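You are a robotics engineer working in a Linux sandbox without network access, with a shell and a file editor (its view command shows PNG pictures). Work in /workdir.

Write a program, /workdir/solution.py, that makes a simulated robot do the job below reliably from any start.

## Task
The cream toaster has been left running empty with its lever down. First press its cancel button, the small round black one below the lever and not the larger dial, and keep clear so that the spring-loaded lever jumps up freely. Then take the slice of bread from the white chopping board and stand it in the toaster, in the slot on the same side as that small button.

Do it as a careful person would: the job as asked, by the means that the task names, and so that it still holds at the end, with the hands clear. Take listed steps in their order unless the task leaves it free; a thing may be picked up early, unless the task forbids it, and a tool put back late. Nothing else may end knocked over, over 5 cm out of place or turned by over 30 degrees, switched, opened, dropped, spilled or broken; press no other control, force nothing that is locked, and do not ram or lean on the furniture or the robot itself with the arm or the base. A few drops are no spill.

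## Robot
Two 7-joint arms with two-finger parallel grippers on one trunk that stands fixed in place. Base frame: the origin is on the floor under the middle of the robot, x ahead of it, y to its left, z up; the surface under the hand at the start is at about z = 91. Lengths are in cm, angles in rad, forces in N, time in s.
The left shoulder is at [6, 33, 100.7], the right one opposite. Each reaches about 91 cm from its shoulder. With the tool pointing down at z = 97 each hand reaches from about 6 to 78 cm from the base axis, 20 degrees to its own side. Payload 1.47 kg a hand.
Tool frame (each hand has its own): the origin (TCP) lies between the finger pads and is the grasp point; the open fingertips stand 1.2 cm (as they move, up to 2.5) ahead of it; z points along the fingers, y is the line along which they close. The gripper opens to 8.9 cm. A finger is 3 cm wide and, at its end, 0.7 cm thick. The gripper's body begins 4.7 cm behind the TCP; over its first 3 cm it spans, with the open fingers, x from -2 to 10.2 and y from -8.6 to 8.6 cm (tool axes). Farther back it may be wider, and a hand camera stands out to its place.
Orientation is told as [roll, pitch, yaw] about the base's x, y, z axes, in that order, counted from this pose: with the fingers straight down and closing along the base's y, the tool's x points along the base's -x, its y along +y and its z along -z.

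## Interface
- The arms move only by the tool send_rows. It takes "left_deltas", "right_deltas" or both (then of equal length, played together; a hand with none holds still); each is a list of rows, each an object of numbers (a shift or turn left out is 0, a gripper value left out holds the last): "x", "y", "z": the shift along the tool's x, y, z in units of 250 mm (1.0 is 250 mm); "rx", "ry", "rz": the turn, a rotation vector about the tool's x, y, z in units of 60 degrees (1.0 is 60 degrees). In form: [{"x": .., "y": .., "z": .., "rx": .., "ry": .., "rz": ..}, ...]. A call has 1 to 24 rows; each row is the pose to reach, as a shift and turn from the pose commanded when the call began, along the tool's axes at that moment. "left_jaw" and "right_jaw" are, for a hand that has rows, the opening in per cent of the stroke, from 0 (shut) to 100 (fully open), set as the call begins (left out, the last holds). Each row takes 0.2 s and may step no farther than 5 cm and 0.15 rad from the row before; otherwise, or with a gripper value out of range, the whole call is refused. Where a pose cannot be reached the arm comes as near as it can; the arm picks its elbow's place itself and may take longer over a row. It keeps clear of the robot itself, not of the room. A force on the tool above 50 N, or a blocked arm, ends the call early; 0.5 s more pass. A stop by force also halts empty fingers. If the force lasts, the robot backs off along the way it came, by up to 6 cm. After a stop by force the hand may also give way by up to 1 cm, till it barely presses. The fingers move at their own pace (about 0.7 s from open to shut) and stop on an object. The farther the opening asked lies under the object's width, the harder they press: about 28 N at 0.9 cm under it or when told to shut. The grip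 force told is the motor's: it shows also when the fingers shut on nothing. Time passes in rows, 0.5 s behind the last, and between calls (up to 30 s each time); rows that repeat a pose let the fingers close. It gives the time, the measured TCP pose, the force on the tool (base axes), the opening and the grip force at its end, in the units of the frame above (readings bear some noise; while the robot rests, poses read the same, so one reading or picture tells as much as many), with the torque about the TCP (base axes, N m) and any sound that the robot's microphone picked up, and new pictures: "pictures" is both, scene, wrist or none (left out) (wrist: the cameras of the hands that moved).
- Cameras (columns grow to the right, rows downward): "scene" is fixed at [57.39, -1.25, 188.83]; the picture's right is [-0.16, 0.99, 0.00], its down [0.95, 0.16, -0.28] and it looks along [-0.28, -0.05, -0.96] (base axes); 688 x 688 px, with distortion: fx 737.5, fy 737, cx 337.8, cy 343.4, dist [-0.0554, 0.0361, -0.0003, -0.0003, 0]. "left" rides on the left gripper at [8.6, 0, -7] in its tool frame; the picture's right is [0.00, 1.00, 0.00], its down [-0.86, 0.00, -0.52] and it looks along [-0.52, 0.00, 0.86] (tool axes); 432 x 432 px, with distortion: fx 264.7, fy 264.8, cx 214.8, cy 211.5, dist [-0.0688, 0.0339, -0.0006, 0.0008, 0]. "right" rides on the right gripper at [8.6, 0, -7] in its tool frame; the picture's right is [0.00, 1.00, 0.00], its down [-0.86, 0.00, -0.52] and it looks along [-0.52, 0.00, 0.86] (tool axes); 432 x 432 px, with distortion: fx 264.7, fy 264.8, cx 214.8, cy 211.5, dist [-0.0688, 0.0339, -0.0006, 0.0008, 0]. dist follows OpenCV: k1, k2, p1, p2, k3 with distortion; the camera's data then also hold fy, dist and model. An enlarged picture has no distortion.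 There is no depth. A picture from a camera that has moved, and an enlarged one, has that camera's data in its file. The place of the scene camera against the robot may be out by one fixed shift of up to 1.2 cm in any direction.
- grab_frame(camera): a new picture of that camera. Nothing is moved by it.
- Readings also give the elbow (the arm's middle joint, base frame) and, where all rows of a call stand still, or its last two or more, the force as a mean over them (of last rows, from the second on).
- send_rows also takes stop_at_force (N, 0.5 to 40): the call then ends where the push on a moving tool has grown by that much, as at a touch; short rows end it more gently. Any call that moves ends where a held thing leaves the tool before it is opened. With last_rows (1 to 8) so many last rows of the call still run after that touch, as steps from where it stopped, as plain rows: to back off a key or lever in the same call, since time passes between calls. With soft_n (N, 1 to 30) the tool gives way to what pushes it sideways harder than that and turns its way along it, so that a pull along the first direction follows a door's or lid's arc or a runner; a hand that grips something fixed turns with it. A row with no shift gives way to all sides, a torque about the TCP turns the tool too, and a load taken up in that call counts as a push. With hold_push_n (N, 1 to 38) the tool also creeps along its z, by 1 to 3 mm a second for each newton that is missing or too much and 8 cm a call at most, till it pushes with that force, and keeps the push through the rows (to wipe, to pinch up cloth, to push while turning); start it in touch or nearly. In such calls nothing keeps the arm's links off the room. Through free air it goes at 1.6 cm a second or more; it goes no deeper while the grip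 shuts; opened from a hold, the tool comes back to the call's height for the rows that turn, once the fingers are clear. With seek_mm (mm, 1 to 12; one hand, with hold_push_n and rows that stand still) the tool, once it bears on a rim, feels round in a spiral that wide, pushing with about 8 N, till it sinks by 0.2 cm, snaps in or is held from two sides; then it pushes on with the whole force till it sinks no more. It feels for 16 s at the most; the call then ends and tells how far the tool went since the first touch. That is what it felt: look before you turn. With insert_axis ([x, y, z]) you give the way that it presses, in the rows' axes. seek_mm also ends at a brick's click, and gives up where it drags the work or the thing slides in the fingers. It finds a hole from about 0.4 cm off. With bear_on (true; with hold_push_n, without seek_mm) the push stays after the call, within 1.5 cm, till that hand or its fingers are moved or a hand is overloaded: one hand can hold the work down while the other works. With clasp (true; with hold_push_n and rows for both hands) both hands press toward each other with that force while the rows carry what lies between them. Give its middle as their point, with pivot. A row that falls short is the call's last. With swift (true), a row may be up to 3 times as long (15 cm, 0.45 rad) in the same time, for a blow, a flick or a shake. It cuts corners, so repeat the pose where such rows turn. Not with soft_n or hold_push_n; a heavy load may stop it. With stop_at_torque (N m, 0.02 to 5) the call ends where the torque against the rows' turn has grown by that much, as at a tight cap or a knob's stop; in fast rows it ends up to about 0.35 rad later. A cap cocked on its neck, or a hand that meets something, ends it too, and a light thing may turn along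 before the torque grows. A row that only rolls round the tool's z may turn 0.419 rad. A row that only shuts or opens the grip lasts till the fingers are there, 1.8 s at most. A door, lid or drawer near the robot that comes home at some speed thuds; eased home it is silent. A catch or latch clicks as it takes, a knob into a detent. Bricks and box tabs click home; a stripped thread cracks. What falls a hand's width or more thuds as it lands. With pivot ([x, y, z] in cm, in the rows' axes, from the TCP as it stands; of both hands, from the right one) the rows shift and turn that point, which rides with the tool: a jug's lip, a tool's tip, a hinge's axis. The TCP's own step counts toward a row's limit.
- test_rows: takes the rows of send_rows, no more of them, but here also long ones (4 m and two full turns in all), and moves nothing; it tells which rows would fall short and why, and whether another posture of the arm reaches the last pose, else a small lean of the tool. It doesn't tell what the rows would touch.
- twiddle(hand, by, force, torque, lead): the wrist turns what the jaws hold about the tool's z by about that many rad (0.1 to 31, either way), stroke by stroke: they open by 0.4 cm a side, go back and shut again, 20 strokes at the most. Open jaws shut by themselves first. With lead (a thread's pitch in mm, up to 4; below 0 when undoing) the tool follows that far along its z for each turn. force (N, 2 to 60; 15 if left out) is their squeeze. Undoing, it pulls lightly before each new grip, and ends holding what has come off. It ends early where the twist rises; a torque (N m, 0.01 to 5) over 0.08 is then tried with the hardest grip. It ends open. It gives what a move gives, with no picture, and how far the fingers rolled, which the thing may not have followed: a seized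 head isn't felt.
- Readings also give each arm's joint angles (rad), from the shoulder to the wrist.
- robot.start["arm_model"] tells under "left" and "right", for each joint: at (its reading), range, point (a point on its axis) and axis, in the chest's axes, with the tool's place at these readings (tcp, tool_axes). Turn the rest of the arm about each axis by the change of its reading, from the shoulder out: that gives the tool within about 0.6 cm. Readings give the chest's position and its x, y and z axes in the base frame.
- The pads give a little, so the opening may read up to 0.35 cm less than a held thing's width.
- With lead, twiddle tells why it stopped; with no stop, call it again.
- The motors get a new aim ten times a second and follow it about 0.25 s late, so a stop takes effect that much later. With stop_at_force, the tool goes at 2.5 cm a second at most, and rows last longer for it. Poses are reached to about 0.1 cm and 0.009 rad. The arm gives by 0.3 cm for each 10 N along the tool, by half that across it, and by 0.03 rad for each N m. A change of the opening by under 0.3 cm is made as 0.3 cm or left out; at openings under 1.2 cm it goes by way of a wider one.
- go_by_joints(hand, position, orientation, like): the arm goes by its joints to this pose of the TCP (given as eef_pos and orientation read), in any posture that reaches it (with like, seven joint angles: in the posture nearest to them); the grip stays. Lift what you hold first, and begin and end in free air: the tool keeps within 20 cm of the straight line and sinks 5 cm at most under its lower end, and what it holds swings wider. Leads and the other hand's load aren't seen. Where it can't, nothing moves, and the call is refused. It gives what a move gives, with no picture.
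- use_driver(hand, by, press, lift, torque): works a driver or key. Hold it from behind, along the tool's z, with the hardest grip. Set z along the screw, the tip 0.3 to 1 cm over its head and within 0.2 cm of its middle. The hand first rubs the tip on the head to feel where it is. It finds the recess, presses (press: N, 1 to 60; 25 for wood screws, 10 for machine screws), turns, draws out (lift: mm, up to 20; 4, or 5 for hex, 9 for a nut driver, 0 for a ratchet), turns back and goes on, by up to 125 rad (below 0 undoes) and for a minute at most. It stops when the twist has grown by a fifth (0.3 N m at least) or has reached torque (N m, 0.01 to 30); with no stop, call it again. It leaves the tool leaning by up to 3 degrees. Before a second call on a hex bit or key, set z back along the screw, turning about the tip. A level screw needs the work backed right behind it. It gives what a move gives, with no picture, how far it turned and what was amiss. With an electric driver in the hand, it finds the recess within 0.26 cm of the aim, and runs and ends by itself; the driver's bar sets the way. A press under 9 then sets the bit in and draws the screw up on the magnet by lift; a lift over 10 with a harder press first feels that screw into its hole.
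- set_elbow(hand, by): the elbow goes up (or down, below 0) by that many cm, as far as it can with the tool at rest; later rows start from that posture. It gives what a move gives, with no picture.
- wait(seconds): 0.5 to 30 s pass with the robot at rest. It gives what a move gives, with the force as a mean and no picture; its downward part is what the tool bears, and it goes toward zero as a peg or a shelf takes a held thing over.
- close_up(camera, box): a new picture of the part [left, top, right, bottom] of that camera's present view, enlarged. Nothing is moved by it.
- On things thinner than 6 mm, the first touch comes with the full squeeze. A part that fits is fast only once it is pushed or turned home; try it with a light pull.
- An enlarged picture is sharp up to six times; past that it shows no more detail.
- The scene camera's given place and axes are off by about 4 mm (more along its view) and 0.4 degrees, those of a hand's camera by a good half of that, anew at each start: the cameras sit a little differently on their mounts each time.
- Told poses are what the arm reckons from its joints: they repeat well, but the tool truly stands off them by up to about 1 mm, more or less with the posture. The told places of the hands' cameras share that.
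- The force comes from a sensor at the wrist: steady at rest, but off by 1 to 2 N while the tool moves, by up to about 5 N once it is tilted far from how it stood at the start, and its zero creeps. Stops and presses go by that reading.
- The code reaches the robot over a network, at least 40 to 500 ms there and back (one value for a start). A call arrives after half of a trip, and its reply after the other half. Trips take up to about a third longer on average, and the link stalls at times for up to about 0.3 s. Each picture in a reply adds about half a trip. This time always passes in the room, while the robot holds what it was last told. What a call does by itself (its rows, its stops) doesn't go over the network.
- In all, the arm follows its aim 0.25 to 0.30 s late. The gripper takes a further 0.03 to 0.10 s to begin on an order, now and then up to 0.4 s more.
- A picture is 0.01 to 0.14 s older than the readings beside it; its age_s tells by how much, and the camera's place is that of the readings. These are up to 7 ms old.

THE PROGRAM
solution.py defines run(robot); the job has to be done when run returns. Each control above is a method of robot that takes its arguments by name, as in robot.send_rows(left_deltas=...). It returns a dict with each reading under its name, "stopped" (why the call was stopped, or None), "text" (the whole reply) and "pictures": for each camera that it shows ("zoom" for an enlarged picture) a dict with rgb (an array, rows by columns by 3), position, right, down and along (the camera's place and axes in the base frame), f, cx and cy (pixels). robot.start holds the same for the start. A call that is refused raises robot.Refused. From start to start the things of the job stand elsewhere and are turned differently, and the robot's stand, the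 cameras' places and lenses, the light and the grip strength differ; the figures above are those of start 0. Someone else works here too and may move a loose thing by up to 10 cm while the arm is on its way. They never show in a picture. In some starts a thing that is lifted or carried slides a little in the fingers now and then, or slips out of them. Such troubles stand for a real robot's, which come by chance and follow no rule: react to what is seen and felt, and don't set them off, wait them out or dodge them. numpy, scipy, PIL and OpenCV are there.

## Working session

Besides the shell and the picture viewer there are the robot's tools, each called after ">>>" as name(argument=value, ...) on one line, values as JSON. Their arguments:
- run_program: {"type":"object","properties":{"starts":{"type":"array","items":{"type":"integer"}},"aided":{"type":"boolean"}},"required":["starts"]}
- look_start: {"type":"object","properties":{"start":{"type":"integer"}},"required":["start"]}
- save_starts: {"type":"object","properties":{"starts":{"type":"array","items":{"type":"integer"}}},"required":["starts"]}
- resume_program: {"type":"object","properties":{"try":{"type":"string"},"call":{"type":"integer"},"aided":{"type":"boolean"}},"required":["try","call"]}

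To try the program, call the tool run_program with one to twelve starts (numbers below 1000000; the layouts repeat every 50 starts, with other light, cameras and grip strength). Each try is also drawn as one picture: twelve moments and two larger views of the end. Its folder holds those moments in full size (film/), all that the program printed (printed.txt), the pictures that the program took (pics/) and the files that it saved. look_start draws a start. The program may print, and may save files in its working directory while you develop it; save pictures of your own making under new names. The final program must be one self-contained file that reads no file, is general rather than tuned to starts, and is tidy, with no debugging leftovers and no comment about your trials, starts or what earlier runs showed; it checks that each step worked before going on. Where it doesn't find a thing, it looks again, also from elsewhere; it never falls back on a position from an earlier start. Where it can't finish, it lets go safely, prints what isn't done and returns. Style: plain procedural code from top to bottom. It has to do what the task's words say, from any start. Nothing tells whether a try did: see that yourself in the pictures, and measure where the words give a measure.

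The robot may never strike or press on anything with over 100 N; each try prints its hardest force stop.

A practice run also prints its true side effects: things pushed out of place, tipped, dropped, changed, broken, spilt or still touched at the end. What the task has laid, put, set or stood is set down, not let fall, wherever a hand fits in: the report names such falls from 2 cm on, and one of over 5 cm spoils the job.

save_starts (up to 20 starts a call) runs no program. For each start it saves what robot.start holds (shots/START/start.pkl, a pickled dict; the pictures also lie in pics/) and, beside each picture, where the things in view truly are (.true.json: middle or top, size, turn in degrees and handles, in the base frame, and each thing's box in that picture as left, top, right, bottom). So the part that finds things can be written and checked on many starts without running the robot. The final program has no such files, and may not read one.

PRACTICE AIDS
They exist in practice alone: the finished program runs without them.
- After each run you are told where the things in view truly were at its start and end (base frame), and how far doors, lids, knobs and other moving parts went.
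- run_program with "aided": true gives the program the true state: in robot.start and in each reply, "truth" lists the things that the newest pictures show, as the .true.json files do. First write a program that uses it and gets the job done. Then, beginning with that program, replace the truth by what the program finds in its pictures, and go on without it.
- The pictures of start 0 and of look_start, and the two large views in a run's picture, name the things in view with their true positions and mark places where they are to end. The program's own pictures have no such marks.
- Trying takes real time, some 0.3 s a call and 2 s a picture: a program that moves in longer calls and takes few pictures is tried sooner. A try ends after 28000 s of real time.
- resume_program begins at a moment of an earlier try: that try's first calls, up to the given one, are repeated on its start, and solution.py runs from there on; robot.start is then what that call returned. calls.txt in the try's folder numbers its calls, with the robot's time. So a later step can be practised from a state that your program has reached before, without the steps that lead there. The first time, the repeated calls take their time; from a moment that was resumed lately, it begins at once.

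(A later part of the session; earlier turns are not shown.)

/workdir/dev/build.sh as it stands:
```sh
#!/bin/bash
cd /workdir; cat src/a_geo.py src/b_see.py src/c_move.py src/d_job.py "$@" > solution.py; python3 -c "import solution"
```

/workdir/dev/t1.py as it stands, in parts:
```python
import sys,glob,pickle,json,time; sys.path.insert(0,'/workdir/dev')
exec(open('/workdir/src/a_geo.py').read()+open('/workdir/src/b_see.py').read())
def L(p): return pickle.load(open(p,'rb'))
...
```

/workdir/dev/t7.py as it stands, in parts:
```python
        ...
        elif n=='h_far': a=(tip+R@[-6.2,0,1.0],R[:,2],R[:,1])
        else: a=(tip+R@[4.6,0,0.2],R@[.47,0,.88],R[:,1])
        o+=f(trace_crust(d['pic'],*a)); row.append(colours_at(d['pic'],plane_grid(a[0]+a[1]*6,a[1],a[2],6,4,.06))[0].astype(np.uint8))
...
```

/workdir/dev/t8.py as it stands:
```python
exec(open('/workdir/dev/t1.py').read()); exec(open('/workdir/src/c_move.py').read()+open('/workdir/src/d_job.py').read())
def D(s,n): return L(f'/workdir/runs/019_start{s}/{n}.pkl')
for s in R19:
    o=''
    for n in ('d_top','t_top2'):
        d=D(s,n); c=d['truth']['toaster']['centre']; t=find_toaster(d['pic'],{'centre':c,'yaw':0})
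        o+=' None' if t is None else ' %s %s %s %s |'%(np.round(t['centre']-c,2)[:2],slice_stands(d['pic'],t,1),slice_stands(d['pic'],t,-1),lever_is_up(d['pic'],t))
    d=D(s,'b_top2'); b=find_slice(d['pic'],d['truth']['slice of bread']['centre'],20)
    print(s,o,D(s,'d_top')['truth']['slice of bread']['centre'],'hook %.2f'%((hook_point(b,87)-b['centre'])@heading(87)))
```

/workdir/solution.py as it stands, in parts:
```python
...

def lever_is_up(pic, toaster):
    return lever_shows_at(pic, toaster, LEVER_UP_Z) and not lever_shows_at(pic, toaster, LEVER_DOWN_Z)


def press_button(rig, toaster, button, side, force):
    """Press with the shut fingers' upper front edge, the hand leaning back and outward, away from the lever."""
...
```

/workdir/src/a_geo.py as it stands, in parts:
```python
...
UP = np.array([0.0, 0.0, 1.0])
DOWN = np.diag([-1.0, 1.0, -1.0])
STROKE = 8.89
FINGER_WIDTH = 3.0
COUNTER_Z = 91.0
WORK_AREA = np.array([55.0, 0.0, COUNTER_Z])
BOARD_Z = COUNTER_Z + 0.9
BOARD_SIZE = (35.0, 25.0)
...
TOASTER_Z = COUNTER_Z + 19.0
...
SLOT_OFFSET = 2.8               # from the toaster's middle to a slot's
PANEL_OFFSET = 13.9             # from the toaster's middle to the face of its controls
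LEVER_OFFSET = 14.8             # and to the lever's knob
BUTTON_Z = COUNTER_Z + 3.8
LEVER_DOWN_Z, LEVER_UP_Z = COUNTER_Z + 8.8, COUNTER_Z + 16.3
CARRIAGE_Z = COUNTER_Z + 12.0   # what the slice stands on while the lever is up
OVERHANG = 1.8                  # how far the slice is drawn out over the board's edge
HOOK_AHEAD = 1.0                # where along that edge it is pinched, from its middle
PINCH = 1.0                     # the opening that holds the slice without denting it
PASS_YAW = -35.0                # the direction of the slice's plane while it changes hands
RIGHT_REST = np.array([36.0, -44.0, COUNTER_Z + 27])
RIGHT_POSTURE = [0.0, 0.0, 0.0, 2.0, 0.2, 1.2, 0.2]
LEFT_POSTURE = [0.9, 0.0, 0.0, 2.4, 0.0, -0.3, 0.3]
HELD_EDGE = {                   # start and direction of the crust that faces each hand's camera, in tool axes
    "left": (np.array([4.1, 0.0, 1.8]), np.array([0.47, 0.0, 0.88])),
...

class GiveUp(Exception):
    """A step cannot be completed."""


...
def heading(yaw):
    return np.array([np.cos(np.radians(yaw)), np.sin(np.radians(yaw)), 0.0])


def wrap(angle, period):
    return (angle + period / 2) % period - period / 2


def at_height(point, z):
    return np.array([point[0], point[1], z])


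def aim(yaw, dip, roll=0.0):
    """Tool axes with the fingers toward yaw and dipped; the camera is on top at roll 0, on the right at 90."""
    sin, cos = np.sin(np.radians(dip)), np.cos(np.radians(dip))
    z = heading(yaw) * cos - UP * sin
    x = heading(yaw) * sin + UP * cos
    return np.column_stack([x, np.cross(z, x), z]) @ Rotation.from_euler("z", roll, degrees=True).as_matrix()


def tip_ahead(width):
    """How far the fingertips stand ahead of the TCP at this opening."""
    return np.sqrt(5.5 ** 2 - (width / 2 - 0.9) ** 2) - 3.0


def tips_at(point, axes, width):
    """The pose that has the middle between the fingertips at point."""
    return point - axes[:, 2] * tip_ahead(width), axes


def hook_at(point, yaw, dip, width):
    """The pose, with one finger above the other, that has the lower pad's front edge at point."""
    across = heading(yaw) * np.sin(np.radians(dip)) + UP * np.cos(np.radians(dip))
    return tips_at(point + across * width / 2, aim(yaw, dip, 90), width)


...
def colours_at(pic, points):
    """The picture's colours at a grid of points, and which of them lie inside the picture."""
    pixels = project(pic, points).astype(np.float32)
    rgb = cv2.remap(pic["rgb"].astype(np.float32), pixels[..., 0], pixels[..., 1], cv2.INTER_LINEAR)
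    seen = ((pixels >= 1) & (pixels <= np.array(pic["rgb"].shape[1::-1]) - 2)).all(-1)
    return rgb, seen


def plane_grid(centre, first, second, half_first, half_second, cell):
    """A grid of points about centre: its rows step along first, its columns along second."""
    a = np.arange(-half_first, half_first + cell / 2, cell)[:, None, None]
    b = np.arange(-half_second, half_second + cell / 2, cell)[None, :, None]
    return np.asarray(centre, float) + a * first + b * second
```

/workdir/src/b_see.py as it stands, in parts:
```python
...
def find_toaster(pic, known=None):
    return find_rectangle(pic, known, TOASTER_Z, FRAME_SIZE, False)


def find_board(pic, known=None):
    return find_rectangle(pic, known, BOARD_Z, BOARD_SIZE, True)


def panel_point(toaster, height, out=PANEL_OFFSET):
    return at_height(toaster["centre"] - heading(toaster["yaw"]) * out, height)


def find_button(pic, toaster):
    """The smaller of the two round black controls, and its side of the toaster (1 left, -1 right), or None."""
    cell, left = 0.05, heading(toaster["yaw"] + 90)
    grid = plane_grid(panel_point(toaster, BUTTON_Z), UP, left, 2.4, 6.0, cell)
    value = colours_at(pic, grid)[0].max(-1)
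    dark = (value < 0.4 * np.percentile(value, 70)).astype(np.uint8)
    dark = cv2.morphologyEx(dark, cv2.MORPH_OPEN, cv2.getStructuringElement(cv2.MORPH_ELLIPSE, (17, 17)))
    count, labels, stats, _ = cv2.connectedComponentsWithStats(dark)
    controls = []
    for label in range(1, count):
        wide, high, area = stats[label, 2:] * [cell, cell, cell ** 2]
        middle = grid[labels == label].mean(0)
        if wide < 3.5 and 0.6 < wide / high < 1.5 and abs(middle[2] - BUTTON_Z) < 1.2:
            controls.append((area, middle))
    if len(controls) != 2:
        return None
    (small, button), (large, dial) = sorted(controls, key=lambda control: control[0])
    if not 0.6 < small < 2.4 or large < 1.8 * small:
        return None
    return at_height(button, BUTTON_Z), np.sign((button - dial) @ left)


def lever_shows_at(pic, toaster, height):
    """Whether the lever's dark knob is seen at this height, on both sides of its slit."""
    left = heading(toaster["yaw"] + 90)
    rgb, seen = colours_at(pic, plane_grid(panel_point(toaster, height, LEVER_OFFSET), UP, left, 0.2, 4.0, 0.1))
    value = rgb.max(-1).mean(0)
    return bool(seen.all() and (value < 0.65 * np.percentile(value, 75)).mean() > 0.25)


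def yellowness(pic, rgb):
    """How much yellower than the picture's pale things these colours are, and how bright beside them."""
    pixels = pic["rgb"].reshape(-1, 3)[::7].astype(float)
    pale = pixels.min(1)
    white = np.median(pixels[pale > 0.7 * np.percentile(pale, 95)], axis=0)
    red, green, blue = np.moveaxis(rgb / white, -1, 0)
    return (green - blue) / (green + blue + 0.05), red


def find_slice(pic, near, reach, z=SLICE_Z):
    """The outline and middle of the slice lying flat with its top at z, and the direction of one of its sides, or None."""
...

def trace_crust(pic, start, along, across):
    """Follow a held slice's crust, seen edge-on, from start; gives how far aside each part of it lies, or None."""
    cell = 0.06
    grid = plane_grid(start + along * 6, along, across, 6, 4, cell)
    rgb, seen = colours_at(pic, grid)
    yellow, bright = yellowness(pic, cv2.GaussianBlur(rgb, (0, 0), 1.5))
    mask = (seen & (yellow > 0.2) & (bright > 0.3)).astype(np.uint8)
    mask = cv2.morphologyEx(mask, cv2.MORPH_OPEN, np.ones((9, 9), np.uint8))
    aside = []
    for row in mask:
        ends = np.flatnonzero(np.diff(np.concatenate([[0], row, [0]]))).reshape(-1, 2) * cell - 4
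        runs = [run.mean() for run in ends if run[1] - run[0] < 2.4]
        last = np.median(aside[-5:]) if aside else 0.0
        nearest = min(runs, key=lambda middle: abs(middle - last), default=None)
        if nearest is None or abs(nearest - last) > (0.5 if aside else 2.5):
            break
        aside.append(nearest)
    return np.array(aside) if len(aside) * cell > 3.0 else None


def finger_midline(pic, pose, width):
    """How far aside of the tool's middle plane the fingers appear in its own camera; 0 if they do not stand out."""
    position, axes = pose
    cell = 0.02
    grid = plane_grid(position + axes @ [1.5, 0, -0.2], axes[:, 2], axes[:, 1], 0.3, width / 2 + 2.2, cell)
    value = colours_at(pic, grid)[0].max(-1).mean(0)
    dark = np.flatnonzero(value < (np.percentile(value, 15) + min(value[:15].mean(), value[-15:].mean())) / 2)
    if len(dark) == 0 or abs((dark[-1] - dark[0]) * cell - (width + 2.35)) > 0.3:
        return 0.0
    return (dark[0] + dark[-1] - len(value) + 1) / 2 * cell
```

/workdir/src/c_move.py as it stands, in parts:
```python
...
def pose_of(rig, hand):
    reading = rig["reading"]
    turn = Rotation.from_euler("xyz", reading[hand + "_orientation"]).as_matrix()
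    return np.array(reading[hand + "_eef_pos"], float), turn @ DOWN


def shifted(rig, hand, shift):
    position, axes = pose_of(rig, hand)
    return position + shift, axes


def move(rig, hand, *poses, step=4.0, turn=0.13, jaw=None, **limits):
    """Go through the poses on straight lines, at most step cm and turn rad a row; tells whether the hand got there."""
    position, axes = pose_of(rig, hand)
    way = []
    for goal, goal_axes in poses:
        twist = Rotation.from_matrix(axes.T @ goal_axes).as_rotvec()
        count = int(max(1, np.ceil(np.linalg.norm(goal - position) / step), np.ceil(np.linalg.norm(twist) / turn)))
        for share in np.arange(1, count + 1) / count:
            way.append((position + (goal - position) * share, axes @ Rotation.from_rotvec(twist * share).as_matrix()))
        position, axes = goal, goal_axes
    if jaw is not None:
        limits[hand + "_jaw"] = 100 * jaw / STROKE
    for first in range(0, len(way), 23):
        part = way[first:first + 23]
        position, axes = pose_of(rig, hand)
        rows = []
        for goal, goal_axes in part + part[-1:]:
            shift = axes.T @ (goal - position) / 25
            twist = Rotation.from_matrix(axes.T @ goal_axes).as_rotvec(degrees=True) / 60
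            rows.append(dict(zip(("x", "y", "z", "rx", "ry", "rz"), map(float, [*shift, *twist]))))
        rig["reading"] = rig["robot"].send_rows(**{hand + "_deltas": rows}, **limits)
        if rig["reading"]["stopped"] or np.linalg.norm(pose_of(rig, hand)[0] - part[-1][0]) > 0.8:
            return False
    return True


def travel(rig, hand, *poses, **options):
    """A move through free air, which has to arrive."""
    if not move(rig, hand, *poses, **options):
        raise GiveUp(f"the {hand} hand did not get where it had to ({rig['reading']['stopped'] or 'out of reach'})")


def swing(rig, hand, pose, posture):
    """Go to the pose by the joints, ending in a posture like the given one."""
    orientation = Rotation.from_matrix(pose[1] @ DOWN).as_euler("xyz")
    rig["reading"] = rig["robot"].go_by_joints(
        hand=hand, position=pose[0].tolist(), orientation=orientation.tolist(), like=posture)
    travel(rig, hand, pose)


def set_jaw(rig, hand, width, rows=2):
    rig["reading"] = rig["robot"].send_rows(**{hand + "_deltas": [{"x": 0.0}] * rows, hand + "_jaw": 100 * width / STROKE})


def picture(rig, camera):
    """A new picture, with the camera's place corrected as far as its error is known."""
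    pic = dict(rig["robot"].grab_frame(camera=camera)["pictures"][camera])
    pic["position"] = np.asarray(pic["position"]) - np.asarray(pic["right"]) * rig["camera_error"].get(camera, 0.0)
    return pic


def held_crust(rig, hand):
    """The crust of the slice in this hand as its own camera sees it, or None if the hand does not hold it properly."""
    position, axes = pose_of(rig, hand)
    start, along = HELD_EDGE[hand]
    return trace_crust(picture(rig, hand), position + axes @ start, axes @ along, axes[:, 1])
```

View /workdir/pics/a.png

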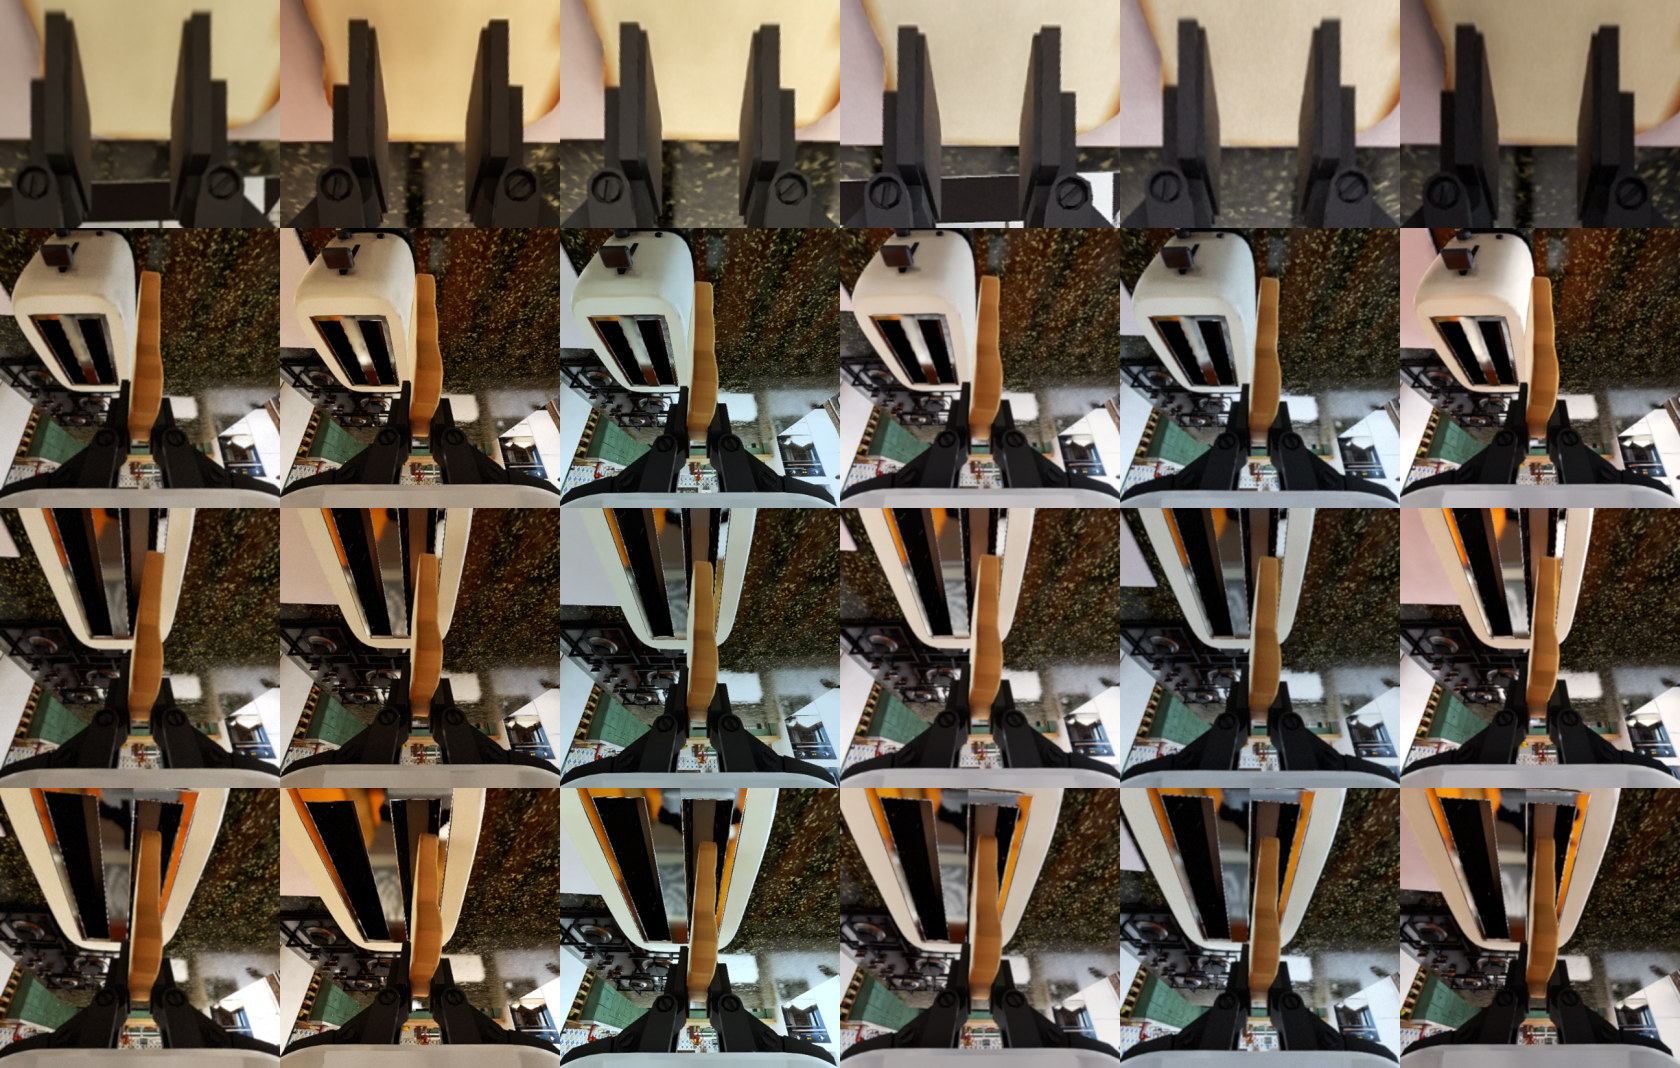

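```bash
cd /workdir; python3 - <<'E'
s=open('src/b_see.py').read()
a=s.index('def trace_crust')
s=s[:a]+'''def trace_crust(pic, start, along, across):
    """Follow the crust of a slice that is seen edge-on, from start; gives how far aside each bit of it lies, or None."""
    half_width = 4.0
    grid = plane_grid(start + along * 6, along, across, 6, half_width, CRUST_STEP)
    rgb, seen = colours_at(pic, grid)
    yellow, bright = yellowness(pic, cv2.GaussianBlur(rgb, (0, 0), 1.5))
    mask = seen & (yellow > 0.2) & (bright > 0.27)
    near_start = mask & (np.linalg.norm(grid - start - along * 1.5, axis=-1) < 2)
    if not near_start.any():
        return None
    mask &= bright > 0.62 * np.median(bright[near_start])
    aside = []
    for row in cv2.morphologyEx(mask.astype(np.uint8), cv2.MORPH_OPEN, np.ones((9, 9), np.uint8)):
        runs = np.flatnonzero(np.diff(np.concatenate([[0], row, [0]]))).reshape(-1, 2) * CRUST_STEP - half_width
        last = np.median(aside[-5:]) if aside else 0.0
        middles = [run.mean() for run in runs if run[1] - run[0] < 2.4 and abs(run.mean() - last) < (0.5 if aside else 2.5)]
        if not middles:
            break
        aside.append(min(middles, key=lambda middle: abs(middle - last)))
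    return np.array(aside) if len(aside) * CRUST_STEP > 3.0 else None


def finger_midline(pic, pose, width):
    """How far aside of their true place the fingertips appear to their own camera; 0 if they do not stand out."""
    position, axes = pose
    cell = 0.02
    grid = plane_grid(position + axes @ [FINGER_WIDTH / 2, 0, 1.5], axes[:, 2], axes[:, 1], 0.2, width / 2 + 1.4, cell)
    value = colours_at(pic, grid)[0].max(-1).mean(0)
    dark = np.flatnonzero(value < (value.min() + np.median(value)) / 2)
    if len(dark) == 0 or abs((dark[-1] - dark[0]) * cell - (width + 1.25)) > 0.3:
        return 0.0
    return (dark[0] + dark[-1] - len(value) + 1) / 2 * cell


def slot_of(toaster, side):
    return toaster["centre"] + heading(toaster["yaw"] + 90) * side * SLOT_OFFSET


def slice_stands(pic, toaster, side):
    """Whether the slot on this side is filled, with a crust running along above it, while the other one is dark."""
    forward, left = heading(toaster["yaw"]), heading(toaster["yaw"] + 90)
    filled = []
    for slot in (slot_of(toaster, side), slot_of(toaster, -side)):
        bright = yellowness(pic, colours_at(pic, plane_grid(slot, forward, left, 7, 1.0, 0.1))[0])[1]
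        filled.append((bright > 0.35).mean())
    starts = [slot_of(toaster, side) - forward * back + UP * 3 for back in (7, 5, 3, 1)]
    return filled[0] > 0.2 > filled[1] and any(trace_crust(pic, start, forward, left) is not None for start in starts)

'''
s=s.replace('''def yellowness(''','''def lever_is_up(pic, toaster):
    return lever_shows_at(pic, toaster, LEVER_UP_Z) and not lever_shows_at(pic, toaster, LEVER_DOWN_Z)


def yellowness(''')
open('src/b_see.py','w').write(s)

s=open('src/a_geo.py').read()
s=s.replace('''class GiveUp(Exception):
    """A step cannot be completed."""''','''class StepFailed(Exception):
    """A step did not have the result that it should."""''')
s=s.replace('''HELD_EDGE = {''','''CRUST_STEP = 0.06               # the spacing of the points of a traced crust
HELD_EDGE = {''')
open('src/a_geo.py','w').write(s)

s=open('src/c_move.py').read()
s=s.replace("step=4.0, turn=0.13, jaw=None","step=2.5, turn=0.11, jaw=None")
a=s.index('def travel'); b=s.index('def swing')
s=s[:a]+'''def travel(rig, hand, *poses, **options):
    """A move that has to arrive. The hand with the slice leaves a trail, by which it can go back to the board."""
    if not move(rig, hand, *poses, **options):
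        raise StepFailed(f"the {hand} hand did not arrive ({rig['reading']['stopped'] or 'out of reach'})")
    if hand == rig["holder"]:
        rig["trail"].append(poses[-1])


'''+s[b:]
a=s.index('def held_crust')
s=s[:a]+'''def held_crust(rig):
    """The crust of the held slice, as the holding hand's camera sees it."""
    hand = rig["holder"]
    position, axes = pose_of(rig, hand)
    start, along = HELD_EDGE[hand]
    for _ in range(2):
        crust = trace_crust(picture(rig, hand), position + axes @ start, axes @ along, axes[:, 1])
        if crust is not None:
            return crust
    raise StepFailed(f"the slice does not hang in the {hand} hand")

'''
open('src/c_move.py','w').write(s)
E
cat > src/d_job.py <<'E'

# ---------------------------------------------------------------- cancelling the toaster

def search_toaster(rig):
    """Look for the toaster with the scene camera and, failing that, with the left hand's from several places."""
    toaster = find_toaster(picture(rig, "scene"))
    for y in (35.0, 15.0, -5.0):
        if toaster is None:
            travel(rig, "left", (np.array([34.0, y, TOASTER_Z + 15]), aim(0, 76, 180)))
            toaster = find_toaster(picture(rig, "left")) or find_toaster(picture(rig, "scene"))
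    if toaster is None:
        raise StepFailed("the toaster was not found")
    return toaster


def view_toaster(rig, toaster, aside=0.0):
    """Measure the toaster with the left hand's camera from above its front; gives it and the picture."""
    for _ in range(4):
        expected = toaster or search_toaster(rig)
        place = before_toaster(expected, 18, TOASTER_Z + 13.5) + heading(expected["yaw"] + 90) * aside
        travel(rig, "left", (place, aim(expected["yaw"], 76, 180)))
        pic = picture(rig, "left")
        toaster = find_toaster(pic, expected)
        if toaster is not None and np.linalg.norm(toaster["centre"] - expected["centre"]) < 3.5:
            return toaster, pic
    raise StepFailed("the toaster could not be measured")


def press_button(rig, toaster, button, side, force):
    """Press with the shut fingers' upper front edge, the hand leaning back and outward, away from the lever."""
    forward, axes = heading(toaster["yaw"]), aim(toaster["yaw"] - 15 * side, 56, 180)
    edge = button + axes[:, 0] * FINGER_WIDTH / 2
    travel(rig, "left", tips_at(edge - forward * 4, axes, 0), step=2.0, jaw=0)
    if move(rig, "left", tips_at(edge - forward * 1.3, axes, 0), step=0.5, stop_at_force=force):
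        move(rig, "left", tips_at(edge + forward * 1.5, axes, 0), step=0.15, stop_at_force=force)
    travel(rig, "left", tips_at(edge - forward * 4, axes, 0))


def cancel_toaster(rig):
    """Press the cancel button, harder each time, until the lever is seen up; gives the toaster and the button's side."""
    toaster, _ = view_toaster(rig, None)
    for force in (3.5, 5.5, 8.0, 10.0):
        between = before_toaster(toaster, 24, TOASTER_Z + 4), aim(toaster["yaw"], 76, 180)
        front_view = before_toaster(toaster, 23, BUTTON_Z + 7.2), aim(toaster["yaw"], 70, 180)
        travel(rig, "left", between, front_view, step=4.0)
        found = find_button(picture(rig, "left"), toaster)
        if found is not None:
            press_button(rig, toaster, *found, force)
        travel(rig, "left", front_view)
        travel(rig, "left", between, step=4.0, jaw=STROKE)
        toaster, pic = view_toaster(rig, toaster)
        if found is not None and lever_is_up(pic, toaster):
            return toaster, found[1]
    raise StepFailed("the cancel button was not found" if found is None else "the lever did not come up")


# ---------------------------------------------------------------- picking the slice up

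def board_frame(board):
    """The direction from the board's right edge toward its middle, and the board's half sizes that way and across."""
    long_side_runs_ahead = abs(board["yaw"]) < 45
    return 90 + wrap(board["yaw"], 90), np.array(BOARD_SIZE[::-1] if long_side_runs_ahead else BOARD_SIZE) / 2


def slice_view(spot, board):
    yaw = board_frame(board)[0]
    return at_height(spot - heading(yaw) * 3, COUNTER_Z + 20), aim(yaw, 90, 90)


def view_slice(rig, board=None, spot=None):
    """Measure the slice and the board with the right hand's camera from straight above the slice.

    Without a spot to look at, the scene camera is asked; if that fails too, the board is searched end by end.
    """
    for along in (-8, 6, -8, 6, 0):
        if spot is None:
            travel(rig, "right", (RIGHT_REST, pose_of(rig, "right")[1]), step=4.0, jaw=STROKE)
            pic = picture(rig, "scene")
            board = find_board(pic) or board or {"centre": WORK_AREA + [0, -15, 0], "yaw": 0.0}
            bread = find_slice(pic, board["centre"], 24)
            spot = bread["centre"] if bread else board["centre"] + heading(board["yaw"]) * along
            swing(rig, "right", slice_view(spot, board), RIGHT_POSTURE)
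        else:
            travel(rig, "right", slice_view(spot, board), jaw=STROKE)
        pic = picture(rig, "right")
        bread, measured = find_slice(pic, spot, 20), find_board(pic, board)
        if bread and measured and np.linalg.norm((bread["centre"] - spot)[:2]) < 3.5:
            return bread, measured
        board, spot = measured or board, bread["centre"] if bread and measured else None
    raise StepFailed("the slice was not found on the board")


def hook_point(bread, yaw):
    """The point of the slice's right edge that is to be pinched."""
    inward, ahead = heading(yaw), heading(yaw - 90)
    offsets = bread["outline"] - bread["centre"]
    edge = offsets[(np.abs(offsets @ ahead - HOOK_AHEAD) < FINGER_WIDTH / 2) & (offsets @ inward < 0)]
    return bread["centre"] + ahead * HOOK_AHEAD + inward * np.median(edge @ inward)


def slide_slice(rig, bread, shift, yaw, askew):
    """Rest two fingertips on the slice and shift it, turning it from askew to square with yaw."""
    width = 3.0
    first = tips_at(bread["centre"] + heading(yaw + askew) - UP * 0.2, aim(yaw + askew, 90, 90), width)
    last = tips_at(bread["centre"] + shift + heading(yaw) - UP * 0.2, aim(yaw, 90, 90), width)
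    travel(rig, "right", (first[0] + UP * 3, first[1]), jaw=width)
    if "right" not in rig["camera_error"]:
        rig["camera_error"]["right"] = finger_midline(picture(rig, "right"), pose_of(rig, "right"), width)
    if move(rig, "right", first, step=0.5, stop_at_force=10):
        move(rig, "right", last, step=1.0, turn=0.06)
    travel(rig, "right", shifted(rig, "right", UP * 5))


def draw_to_edge(rig):
    """Slide the slice until it lies square and juts out over the board's right edge; gives the slice and the board."""
    bread, board = view_slice(rig)
    for _ in range(5):
        yaw, half = board_frame(board)
        inward, ahead = heading(yaw), heading(yaw - 90)
        offset = bread["centre"] - board["centre"]
        if abs(offset @ inward) > half[0] or abs(offset @ ahead) > half[1]:
            raise StepFailed("the slice does not lie on the board")
        askew = wrap(bread["yaw"] - yaw, 90)
        half_slice = (bread["centre"] - hook_point(bread, yaw + askew)) @ heading(yaw + askew)
        outward = offset @ inward + half[0] - half_slice + OVERHANG
        along = np.clip(offset @ ahead, 7 - half[1], half[1] - 7) - offset @ ahead
        if abs(outward) < 0.35 and abs(askew) < 7 and abs(along) < 2:
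            return bread, board
        shift = ahead * along - inward * outward
        slide_slice(rig, bread, shift, yaw, askew if abs(askew) > 5 else 0.0)
        bread, board = view_slice(rig, board, bread["centre"] + shift)
    raise StepFailed("the slice could not be drawn over the board's edge")


def pinch_and_lift(rig, bread, board):
    """Feel for the counter, slip a finger under the jutting edge, pinch lightly and raise the slice until it hangs."""
    yaw, dip, width = board_frame(board)[0], 34, 2.6
    inward = heading(yaw)
    edge = at_height(hook_point(bread, yaw), COUNTER_Z)
    outside = edge - inward * 0.7
    travel(rig, "right", hook_at(edge - inward * 1.5 + UP * 5, yaw, dip, width), jaw=width)
    if move(rig, "right", hook_at(outside + UP * 1.2, yaw, dip, width), step=0.5, stop_at_force=4):
        move(rig, "right", hook_at(outside + UP * 0.45, yaw, dip, width), step=0.1, stop_at_force=2)
    height = (pose_of(rig, "right")[0] - hook_at(outside, yaw, dip, width)[0])[2]
    under = edge + inward * 1.2 + UP * np.clip(height, 0.68, 0.8)
    if height > 1.1 or not move(rig, "right", hook_at(under, yaw, dip, width), step=0.4):
        travel(rig, "right", shifted(rig, "right", UP * 0.3 - inward * 2.5))
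        raise StepFailed("the finger did not get under the slice")
    set_jaw(rig, "right", 1.4)
    set_jaw(rig, "right", PINCH)
    rig["holder"], rig["trail"] = "right", []
    tip = pose_of(rig, "right")[0] - hook_at(np.zeros(3), yaw, dip, PINCH)[0]
    arc = [hook_at(tip + UP * up + inward * over, yaw, tilt, PINCH)
           for up, over, tilt in ((2, 0.6, dip), (5, 3, 55), (9, 8, 90), (12, 9, 90))]
    travel(rig, "right", *arc, step=0.9, turn=0.08)
    held_crust(rig)


# ---------------------------------------------------------------- passing it on and standing it in the slot

def hand_over(rig, board):
    """Over the board, take the slice that hangs by its side from the right hand by its near end with the left."""
    ahead, left = heading(PASS_YAW), heading(PASS_YAW + 90)
    hang = np.array([max(PASS_NEAREST, board["centre"][0] - 9), board["centre"][1] - 1, BOARD_Z + 12.6])
    travel(rig, "right", tips_at(hang, aim(PASS_YAW, 90), PINCH), step=1.5, turn=0.08)
    axes = aim(PASS_YAW, 28)
    grip = hang - ahead * 3.4 - UP * 3.8
    ready = tips_at(grip - axes[:, 2] * 7.5, axes, PINCH)
    swing(rig, "left", ready, LEFT_POSTURE)
    for width in (1.05, 0.95, 0.85):
        crust = trace_crust(picture(rig, "left"), hang - ahead * 6.2 - UP, -UP, left)
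        if crust is None:
            raise StepFailed("the slice is not where it should hang")
        taking = tips_at(grip + left * (np.median(crust) + 0.45), axes, PINCH)
        travel(rig, "left", taking, step=1.5, jaw=4.5)
        set_jaw(rig, "left", 1.5)
        set_jaw(rig, "left", width)
        if rig["reading"]["left_gripper_force"] > 0.4:
            break
        set_jaw(rig, "left", 4.5)
        travel(rig, "left", ready, step=1.5)
    else:
        raise StepFailed("the left hand got no hold of the slice")
    set_jaw(rig, "right", 3.5)
    rig["holder"], rig["trail"] = "left", [taking]
    travel(rig, "right", shifted(rig, "right", UP * 6 + ahead * 2), (RIGHT_REST, aim(0, 90)), step=4.0)
    held_crust(rig)


def turn_left_hand(rig):
    """Raise the left hand from the board and turn it half round in front of the robot; a slice in it then hangs upright."""
    position, axes = pose_of(rig, "left")
    tips = position + axes[:, 2] * tip_ahead(PINCH)
    travel(rig, "left", tips_at(at_height(tips, BOARD_Z + 15) - heading(PASS_YAW) * 3, aim(PASS_YAW, 60), PINCH))
    for x, y, yaw in TURNING_WAY:
        travel(rig, "left", tips_at(np.array([x, y, TOASTER_Z + 11]), aim(yaw, 90), PINCH))


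def enter_slot(rig, toaster, side):
    """Centre the slice's lower edge over the slot and dip it in; gives where the fingertips then are, or None."""
    forward, left = heading(toaster["yaw"]), heading(toaster["yaw"] + 90)
    over = slot_of(toaster, side) + forward * 0.2 + UP * 11.5
    hover = tips_at(over, aim(toaster["yaw"], 68, 180), PINCH)
    travel(rig, "left", hover, step=2.0)
    before = held_crust(rig)
    corner = np.median(before[-15:-3])
    over, axes = over - left * corner * 0.55, aim(toaster["yaw"] + 4.5 * corner, 68, 180)
    travel(rig, "left", tips_at(over - UP * 0.5, axes, PINCH), tips_at(over - UP * 4.5, axes, PINCH), step=0.7)
    after = held_crust(rig)
    if abs(len(after) - len(before)) * CRUST_STEP < 1.8 and abs(np.median(after[-15:-3]) - corner * 0.55) < 1.2:
        return over - UP * 4.5, axes
    travel(rig, "left", hover, step=0.7)
    return None


def stand_in_slot(rig, toaster, side):
    """Lower the slice into the slot until it stands on the carriage, and let go of it."""
    for _ in range(3):
        toaster, _ = view_toaster(rig, toaster, aside=9.5 * side)
        entered = enter_slot(rig, toaster, side)
        if entered is not None:
            break
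    else:
        raise StepFailed("the slice did not go into the slot")
    tips, axes = entered
    travel(rig, "left", tips_at(at_height(tips, CARRIAGE_Z + 8.4), axes, PINCH), step=0.7)
    # The slice leans after a finger, which would pull it out again unless the jaws open all the way.
    set_jaw(rig, "left", 3.0)
    set_jaw(rig, "left", STROKE)
    rig["holder"] = None
    travel(rig, "left", shifted(rig, "left", UP * 8 - heading(toaster["yaw"]) * 3))


# ---------------------------------------------------------------- the job

def lay_down(rig):
    """Take the hand that may hold the slice back along its trail, lay the slice on the board and let go."""
    hand, trail = rig["holder"], rig["trail"]
    rig["holder"] = None
    if trail and any(move(rig, hand, *trail[::-1]) for _ in range(1)):
        position, axes = trail[0]
        height = (position + axes[:, 2] * tip_ahead(PINCH))[2] - BOARD_Z
        aside = axes[:, 1] * np.sqrt(HANG[hand] ** 2 - 2.5 ** 2)
        move(rig, hand, (position - UP * (height - HANG[hand]) + aside * 0.1, axes),
             (position - UP * (height - 2.5) + aside, axes), step=0.7, stop_at_force=10)
    set_jaw(rig, hand, 5.0)


def withdraw(rig):
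    """Lay down what may be held, and draw both hands back from the counter."""
    if rig["holder"] is not None:
        lay_down(rig)
    position, axes = pose_of(rig, "right")
    travel(rig, "right", (at_height(position, max(position[2], RIGHT_REST[2] - 6)), axes))
    travel(rig, "right", (RIGHT_REST, aim(0, 90) if axes[0, 0] > 0 else axes), jaw=STROKE)
    position, axes = pose_of(rig, "left")
    if axes[0, 0] > 0:
        travel(rig, "left", (position + UP * 3 - axes[:, 2] * 4, axes))
        turn_left_hand(rig)
    else:
        travel(rig, "left", (at_height(position, max(position[2], TOASTER_Z + 13)), axes))
    set_jaw(rig, "left", STROKE)


def load_toaster(rig, toaster, side):
    """Bring the slice from the board into the slot, beginning anew after a step that failed."""
    problem = None
    for _ in range(4):
        try:
            bread, board = draw_to_edge(rig)
            pinch_and_lift(rig, bread, board)
            hand_over(rig, board)
            turn_left_hand(rig)
            stand_in_slot(rig, toaster, side)
            problem = "the slice is not seen standing in the slot"
        except (StepFailed, rig["robot"].Refused) as failure:
            problem = str(failure)
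            withdraw(rig)
        toaster, pic = view_toaster(rig, toaster)
        if slice_stands(pic, toaster, side) and lever_is_up(pic, toaster):
            return
        print(f"Setback: {problem}.")
    raise StepFailed(problem)


def run(robot):
    rig = {"robot": robot, "reading": robot.start, "camera_error": {}, "holder": None, "trail": []}
    undone = "the toaster is not cancelled and the slice is not in it"
    try:
        travel(rig, "right", (RIGHT_REST, DOWN), step=4.0)
        toaster, side = cancel_toaster(rig)
        undone = "the slice does not stand in the toaster"
        load_toaster(rig, toaster, side)
        print("Done: the lever is up and the slice stands in the slot on the cancel button's side.")
    except (StepFailed, robot.Refused) as failure:
        print(f"Not done: {undone}, as {failure}.")
        try:
            withdraw(rig)
        except (StepFailed, robot.Refused) as second_failure:
            print(f"The hands are not fully drawn back: {second_failure}.")
E
python3 - <<'E'
s=open('/workdir/src/b_see.py').read()
s=s.replace('''def panel_point(toaster, height, out=PANEL_OFFSET):
    return at_height(toaster["centre"] - heading(toaster["yaw"]) * out, height)''','''def before_toaster(toaster, distance, z):
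    """The point at height z that lies this far from the toaster's middle toward its controls."""
    return at_height(toaster["centre"] - heading(toaster["yaw"]) * distance, z)''')
s=s.replace("panel_point(toaster, BUTTON_Z)","before_toaster(toaster, PANEL_OFFSET, BUTTON_Z)").replace("panel_point(toaster, height, LEVER_OFFSET)","before_toaster(toaster, LEVER_OFFSET, height)")
open('/workdir/src/b_see.py','w').write(s)
s=open('/workdir/src/a_geo.py').read()
s=s.replace('''RIGHT_REST =''','''PASS_NEAREST = 47.0             # nearer than this the left arm has no room to take it
HANG = {"right": 9.1, "left": 5.3}          # how far the slice hangs below each hand's fingertips over the board
TURNING_WAY = ((38, 0, PASS_YAW), (38, 8, -110), (40, 12, -180))        # x, y and yaw of the left hand
RIGHT_REST =''')
open('/workdir/src/a_geo.py','w').write(s)
s=open('/workdir/src/c_move.py').read()
s=s.replace('''def set_jaw(rig, hand, width, rows=2):
    rig["reading"] = rig["robot"].send_rows(**{hand + "_deltas": [{"x": 0.0}] * rows, hand + "_jaw": 100 * width / STROKE})''','''def set_jaw(rig, hand, width):
    rig["reading"] = rig["robot"].send_rows(**{hand + "_deltas": [{"x": 0.0}] * 3, hand + "_jaw": 100 * width / STROKE})''')
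open('/workdir/src/c_move.py','w').write(s)
s=open('/workdir/src/d_job.py').read()
s=s.replace("if trail and any(move(rig, hand, *trail[::-1]) for _ in range(1)):","if trail and move(rig, hand, *trail[::-1]):")
open('/workdir/src/d_job.py','w').write(s)
E
dev/build.sh; python3 dev/t8.py | cut -c1-70; sed -i 's/a=(tip+R@\[4.6,0,0.2\]/a=(tip+R@[4.1,0,-0.7]/' dev/t7.py; python3 dev/t7.py | cut -c1-112
cat > dev/t11.py <<'E'
exec(open('/workdir/dev/t1.py').read())
def pose(r,h): return np.array(r[h+'_eef_pos']), Rotation.from_euler('xyz',r[h+'_orientation']).as_matrix()@DOWN
def f(a): return 'None'.ljust(20) if a is None else '%4.1f %5.2f %5.2f    '%(len(a)*.06,np.median(a[:10]),np.median(a[-15:-3]))
for s in (0,2,4,6,7,10,11,17):
    d=L(f'/workdir/runs/022_start{s}/p07_right.pkl'); o='%d %.2f  '%(s,finger_midline(d['pic'],pose(d['r'],'right'),3.0))
    for n in ('p11','p12','p13','p14','p15'):
        d=L(f'/workdir/runs/022_start{s}/{n}_left.pkl'); p,R=pose(d['r'],'left'); a,b=HELD_EDGE['left']; o+=f(trace_crust(d['pic'],p+R@a,R@b,R[:,1]))
    d=L(f'/workdir/runs/022_start{s}/p16_left.pkl'); print(o,slice_stands(d['pic'],find_toaster(d['pic']),1))
E
python3 dev/t11.py
```

```text
1  [0.54 0.03] False False True | [0.53 0.02] False False True | [34.6
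3  [0.05 0.4 ] True False True | [0.15 0.4 ] False False True | [56.7,
5  [-0.2   0.11] True False True | [-0.34  0.12] False False True | [6
8  [-0.4 -0.1] True False True | [-0.5  -0.09] False False True | [61.
9  [-0.1  -0.28] True False True | [-0.11 -0.24] False False True | [6
12  [ 0.14 -0.13] True False True | [ 0.04 -0.09] False False True | [
18  [-0.15 -0.26] False False True | [-0.15 -0.2 ] False False True | 
21  [-0.34 -0.2 ] True False True | [-0.39 -0.17] False False True | [
25  [ 0.48 -0.12] True False True | [ 0.46 -0.11] False False True | [
28  [0.22 0.16] True False True | [0.22 0.19] False False True | [55.7
33  [-0.19 -0.45] True False True | [-0.22 -0.43] False False True | [
37  [-0.55 -0.07] False False True | [-0.43 -0.1 ] False False True | 
/018_start0  7.4 -0.60 -1.60     5.6  0.35 -0.16     6.4  0.44  1.22     8.1  0.47  0.65     8.7  0.38  0.44    
018_start12  7.9  0.11 -0.49    None                None                None                None                
018_start14  7.6 -0.30 -1.09     6.2  0.56 -0.07     5.7  0.75  1.89     7.8  0.59  0.81     8.0  0.65  0.98    
018_start25 None                None                None                None                None                
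/018_start5 None                None                None                None                None                
/018_start8 None                None                None                None                None                
/019_start1  8.6 -0.10 -1.14     6.4  0.38 -0.31     5.3  0.41  1.07     7.1  0.41  0.56     7.3  0.53  0.98    
019_start12  7.3 -0.21 -1.09     6.1  0.35 -0.22     5.9  0.53  1.43     8.2  0.41  0.50     8.2  0.53  0.89    
019_start18  5.5 -0.22 -0.85     6.5  0.39 -0.34     5.1  0.14  0.80     6.8  0.15  0.86     6.8  0.26  1.16    
019_start21  6.7 -0.16 -1.12     6.1  0.05 -0.58     5.9  0.20  0.86     7.9  0.26  0.71     8.1  0.32  0.92    
019_start25  6.8 -0.33 -1.21     6.5  0.41 -0.28     5.5  0.59  1.55     7.5  0.44  1.01     7.9  0.38  0.66    
019_start28  7.3 -0.34 -1.09     6.5  0.35 -0.21     6.0  0.41  1.07     8.2  0.44  0.35     8.6  0.59  0.54    
/019_start3  7.7  0.02 -1.03     6.4  0.56 -0.07     5.9  0.59  0.95     7.7  0.71  0.66     8.3  0.71  0.86    
019_start33  6.8 -0.37 -1.30     6.0 -0.01 -0.51     5.2  0.08  0.68     6.7  0.20  0.38     7.0  0.11  0.59    
019_start37  5.9 -0.43 -1.21     5.7  0.14 -0.44     5.9  0.14  0.71     7.8  0.26  0.74     8.1  0.30  0.45    
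/019_start5  5.6 -0.58 -1.18     5.9  0.56 -0.10     5.6  0.50  1.43     7.5  0.44  0.92     7.9  0.50  1.01    
/019_start8  7.3  0.04 -0.61     6.0  0.29 -0.10     5.9  0.17  0.62     7.7  0.23  0.11     7.7  0.29  0.32    
/019_start9  8.2  0.41 -0.87     5.8  0.23 -0.40     5.5  0.14  0.89     7.4  0.20  0.68     7.6  0.26  0.71    
0 -0.33   6.2  0.44  1.25     8.3  0.53  0.89     8.3  0.50  1.19     8.3  0.65  0.95    None                 True
2 0.12   5.9  0.35  1.13     8.1  0.47  0.68     8.1  0.38  0.80     8.1  0.38  0.74    None                 True
4 -0.06   6.2  0.35  0.59     8.3  0.62  0.80     8.3  0.50  0.80     8.3  0.65  0.98    None                 True
6 0.00   5.6  0.50  1.16     8.0  0.59  0.56     9.6  0.53 -0.25     7.7  0.56  0.74    None                 True
7 -0.03   5.5  0.44  1.13     7.7  0.59  0.86     7.8  0.50  0.86     7.5  0.63  0.59    None                 True
10 -0.02   5.4  0.35  1.16     7.4  0.35  0.75     7.6  0.36  0.83     7.4  0.41  0.81    None                 True
11 -0.01   4.9  0.30  1.01     6.9  0.32  0.35     7.0  0.38  0.32     6.9  0.62  0.71    None                 True
17 0.00   5.4  0.32  1.13     7.5  0.35  0.17     7.5  0.35  0.81     7.8  0.32  0.44    None                 True
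```

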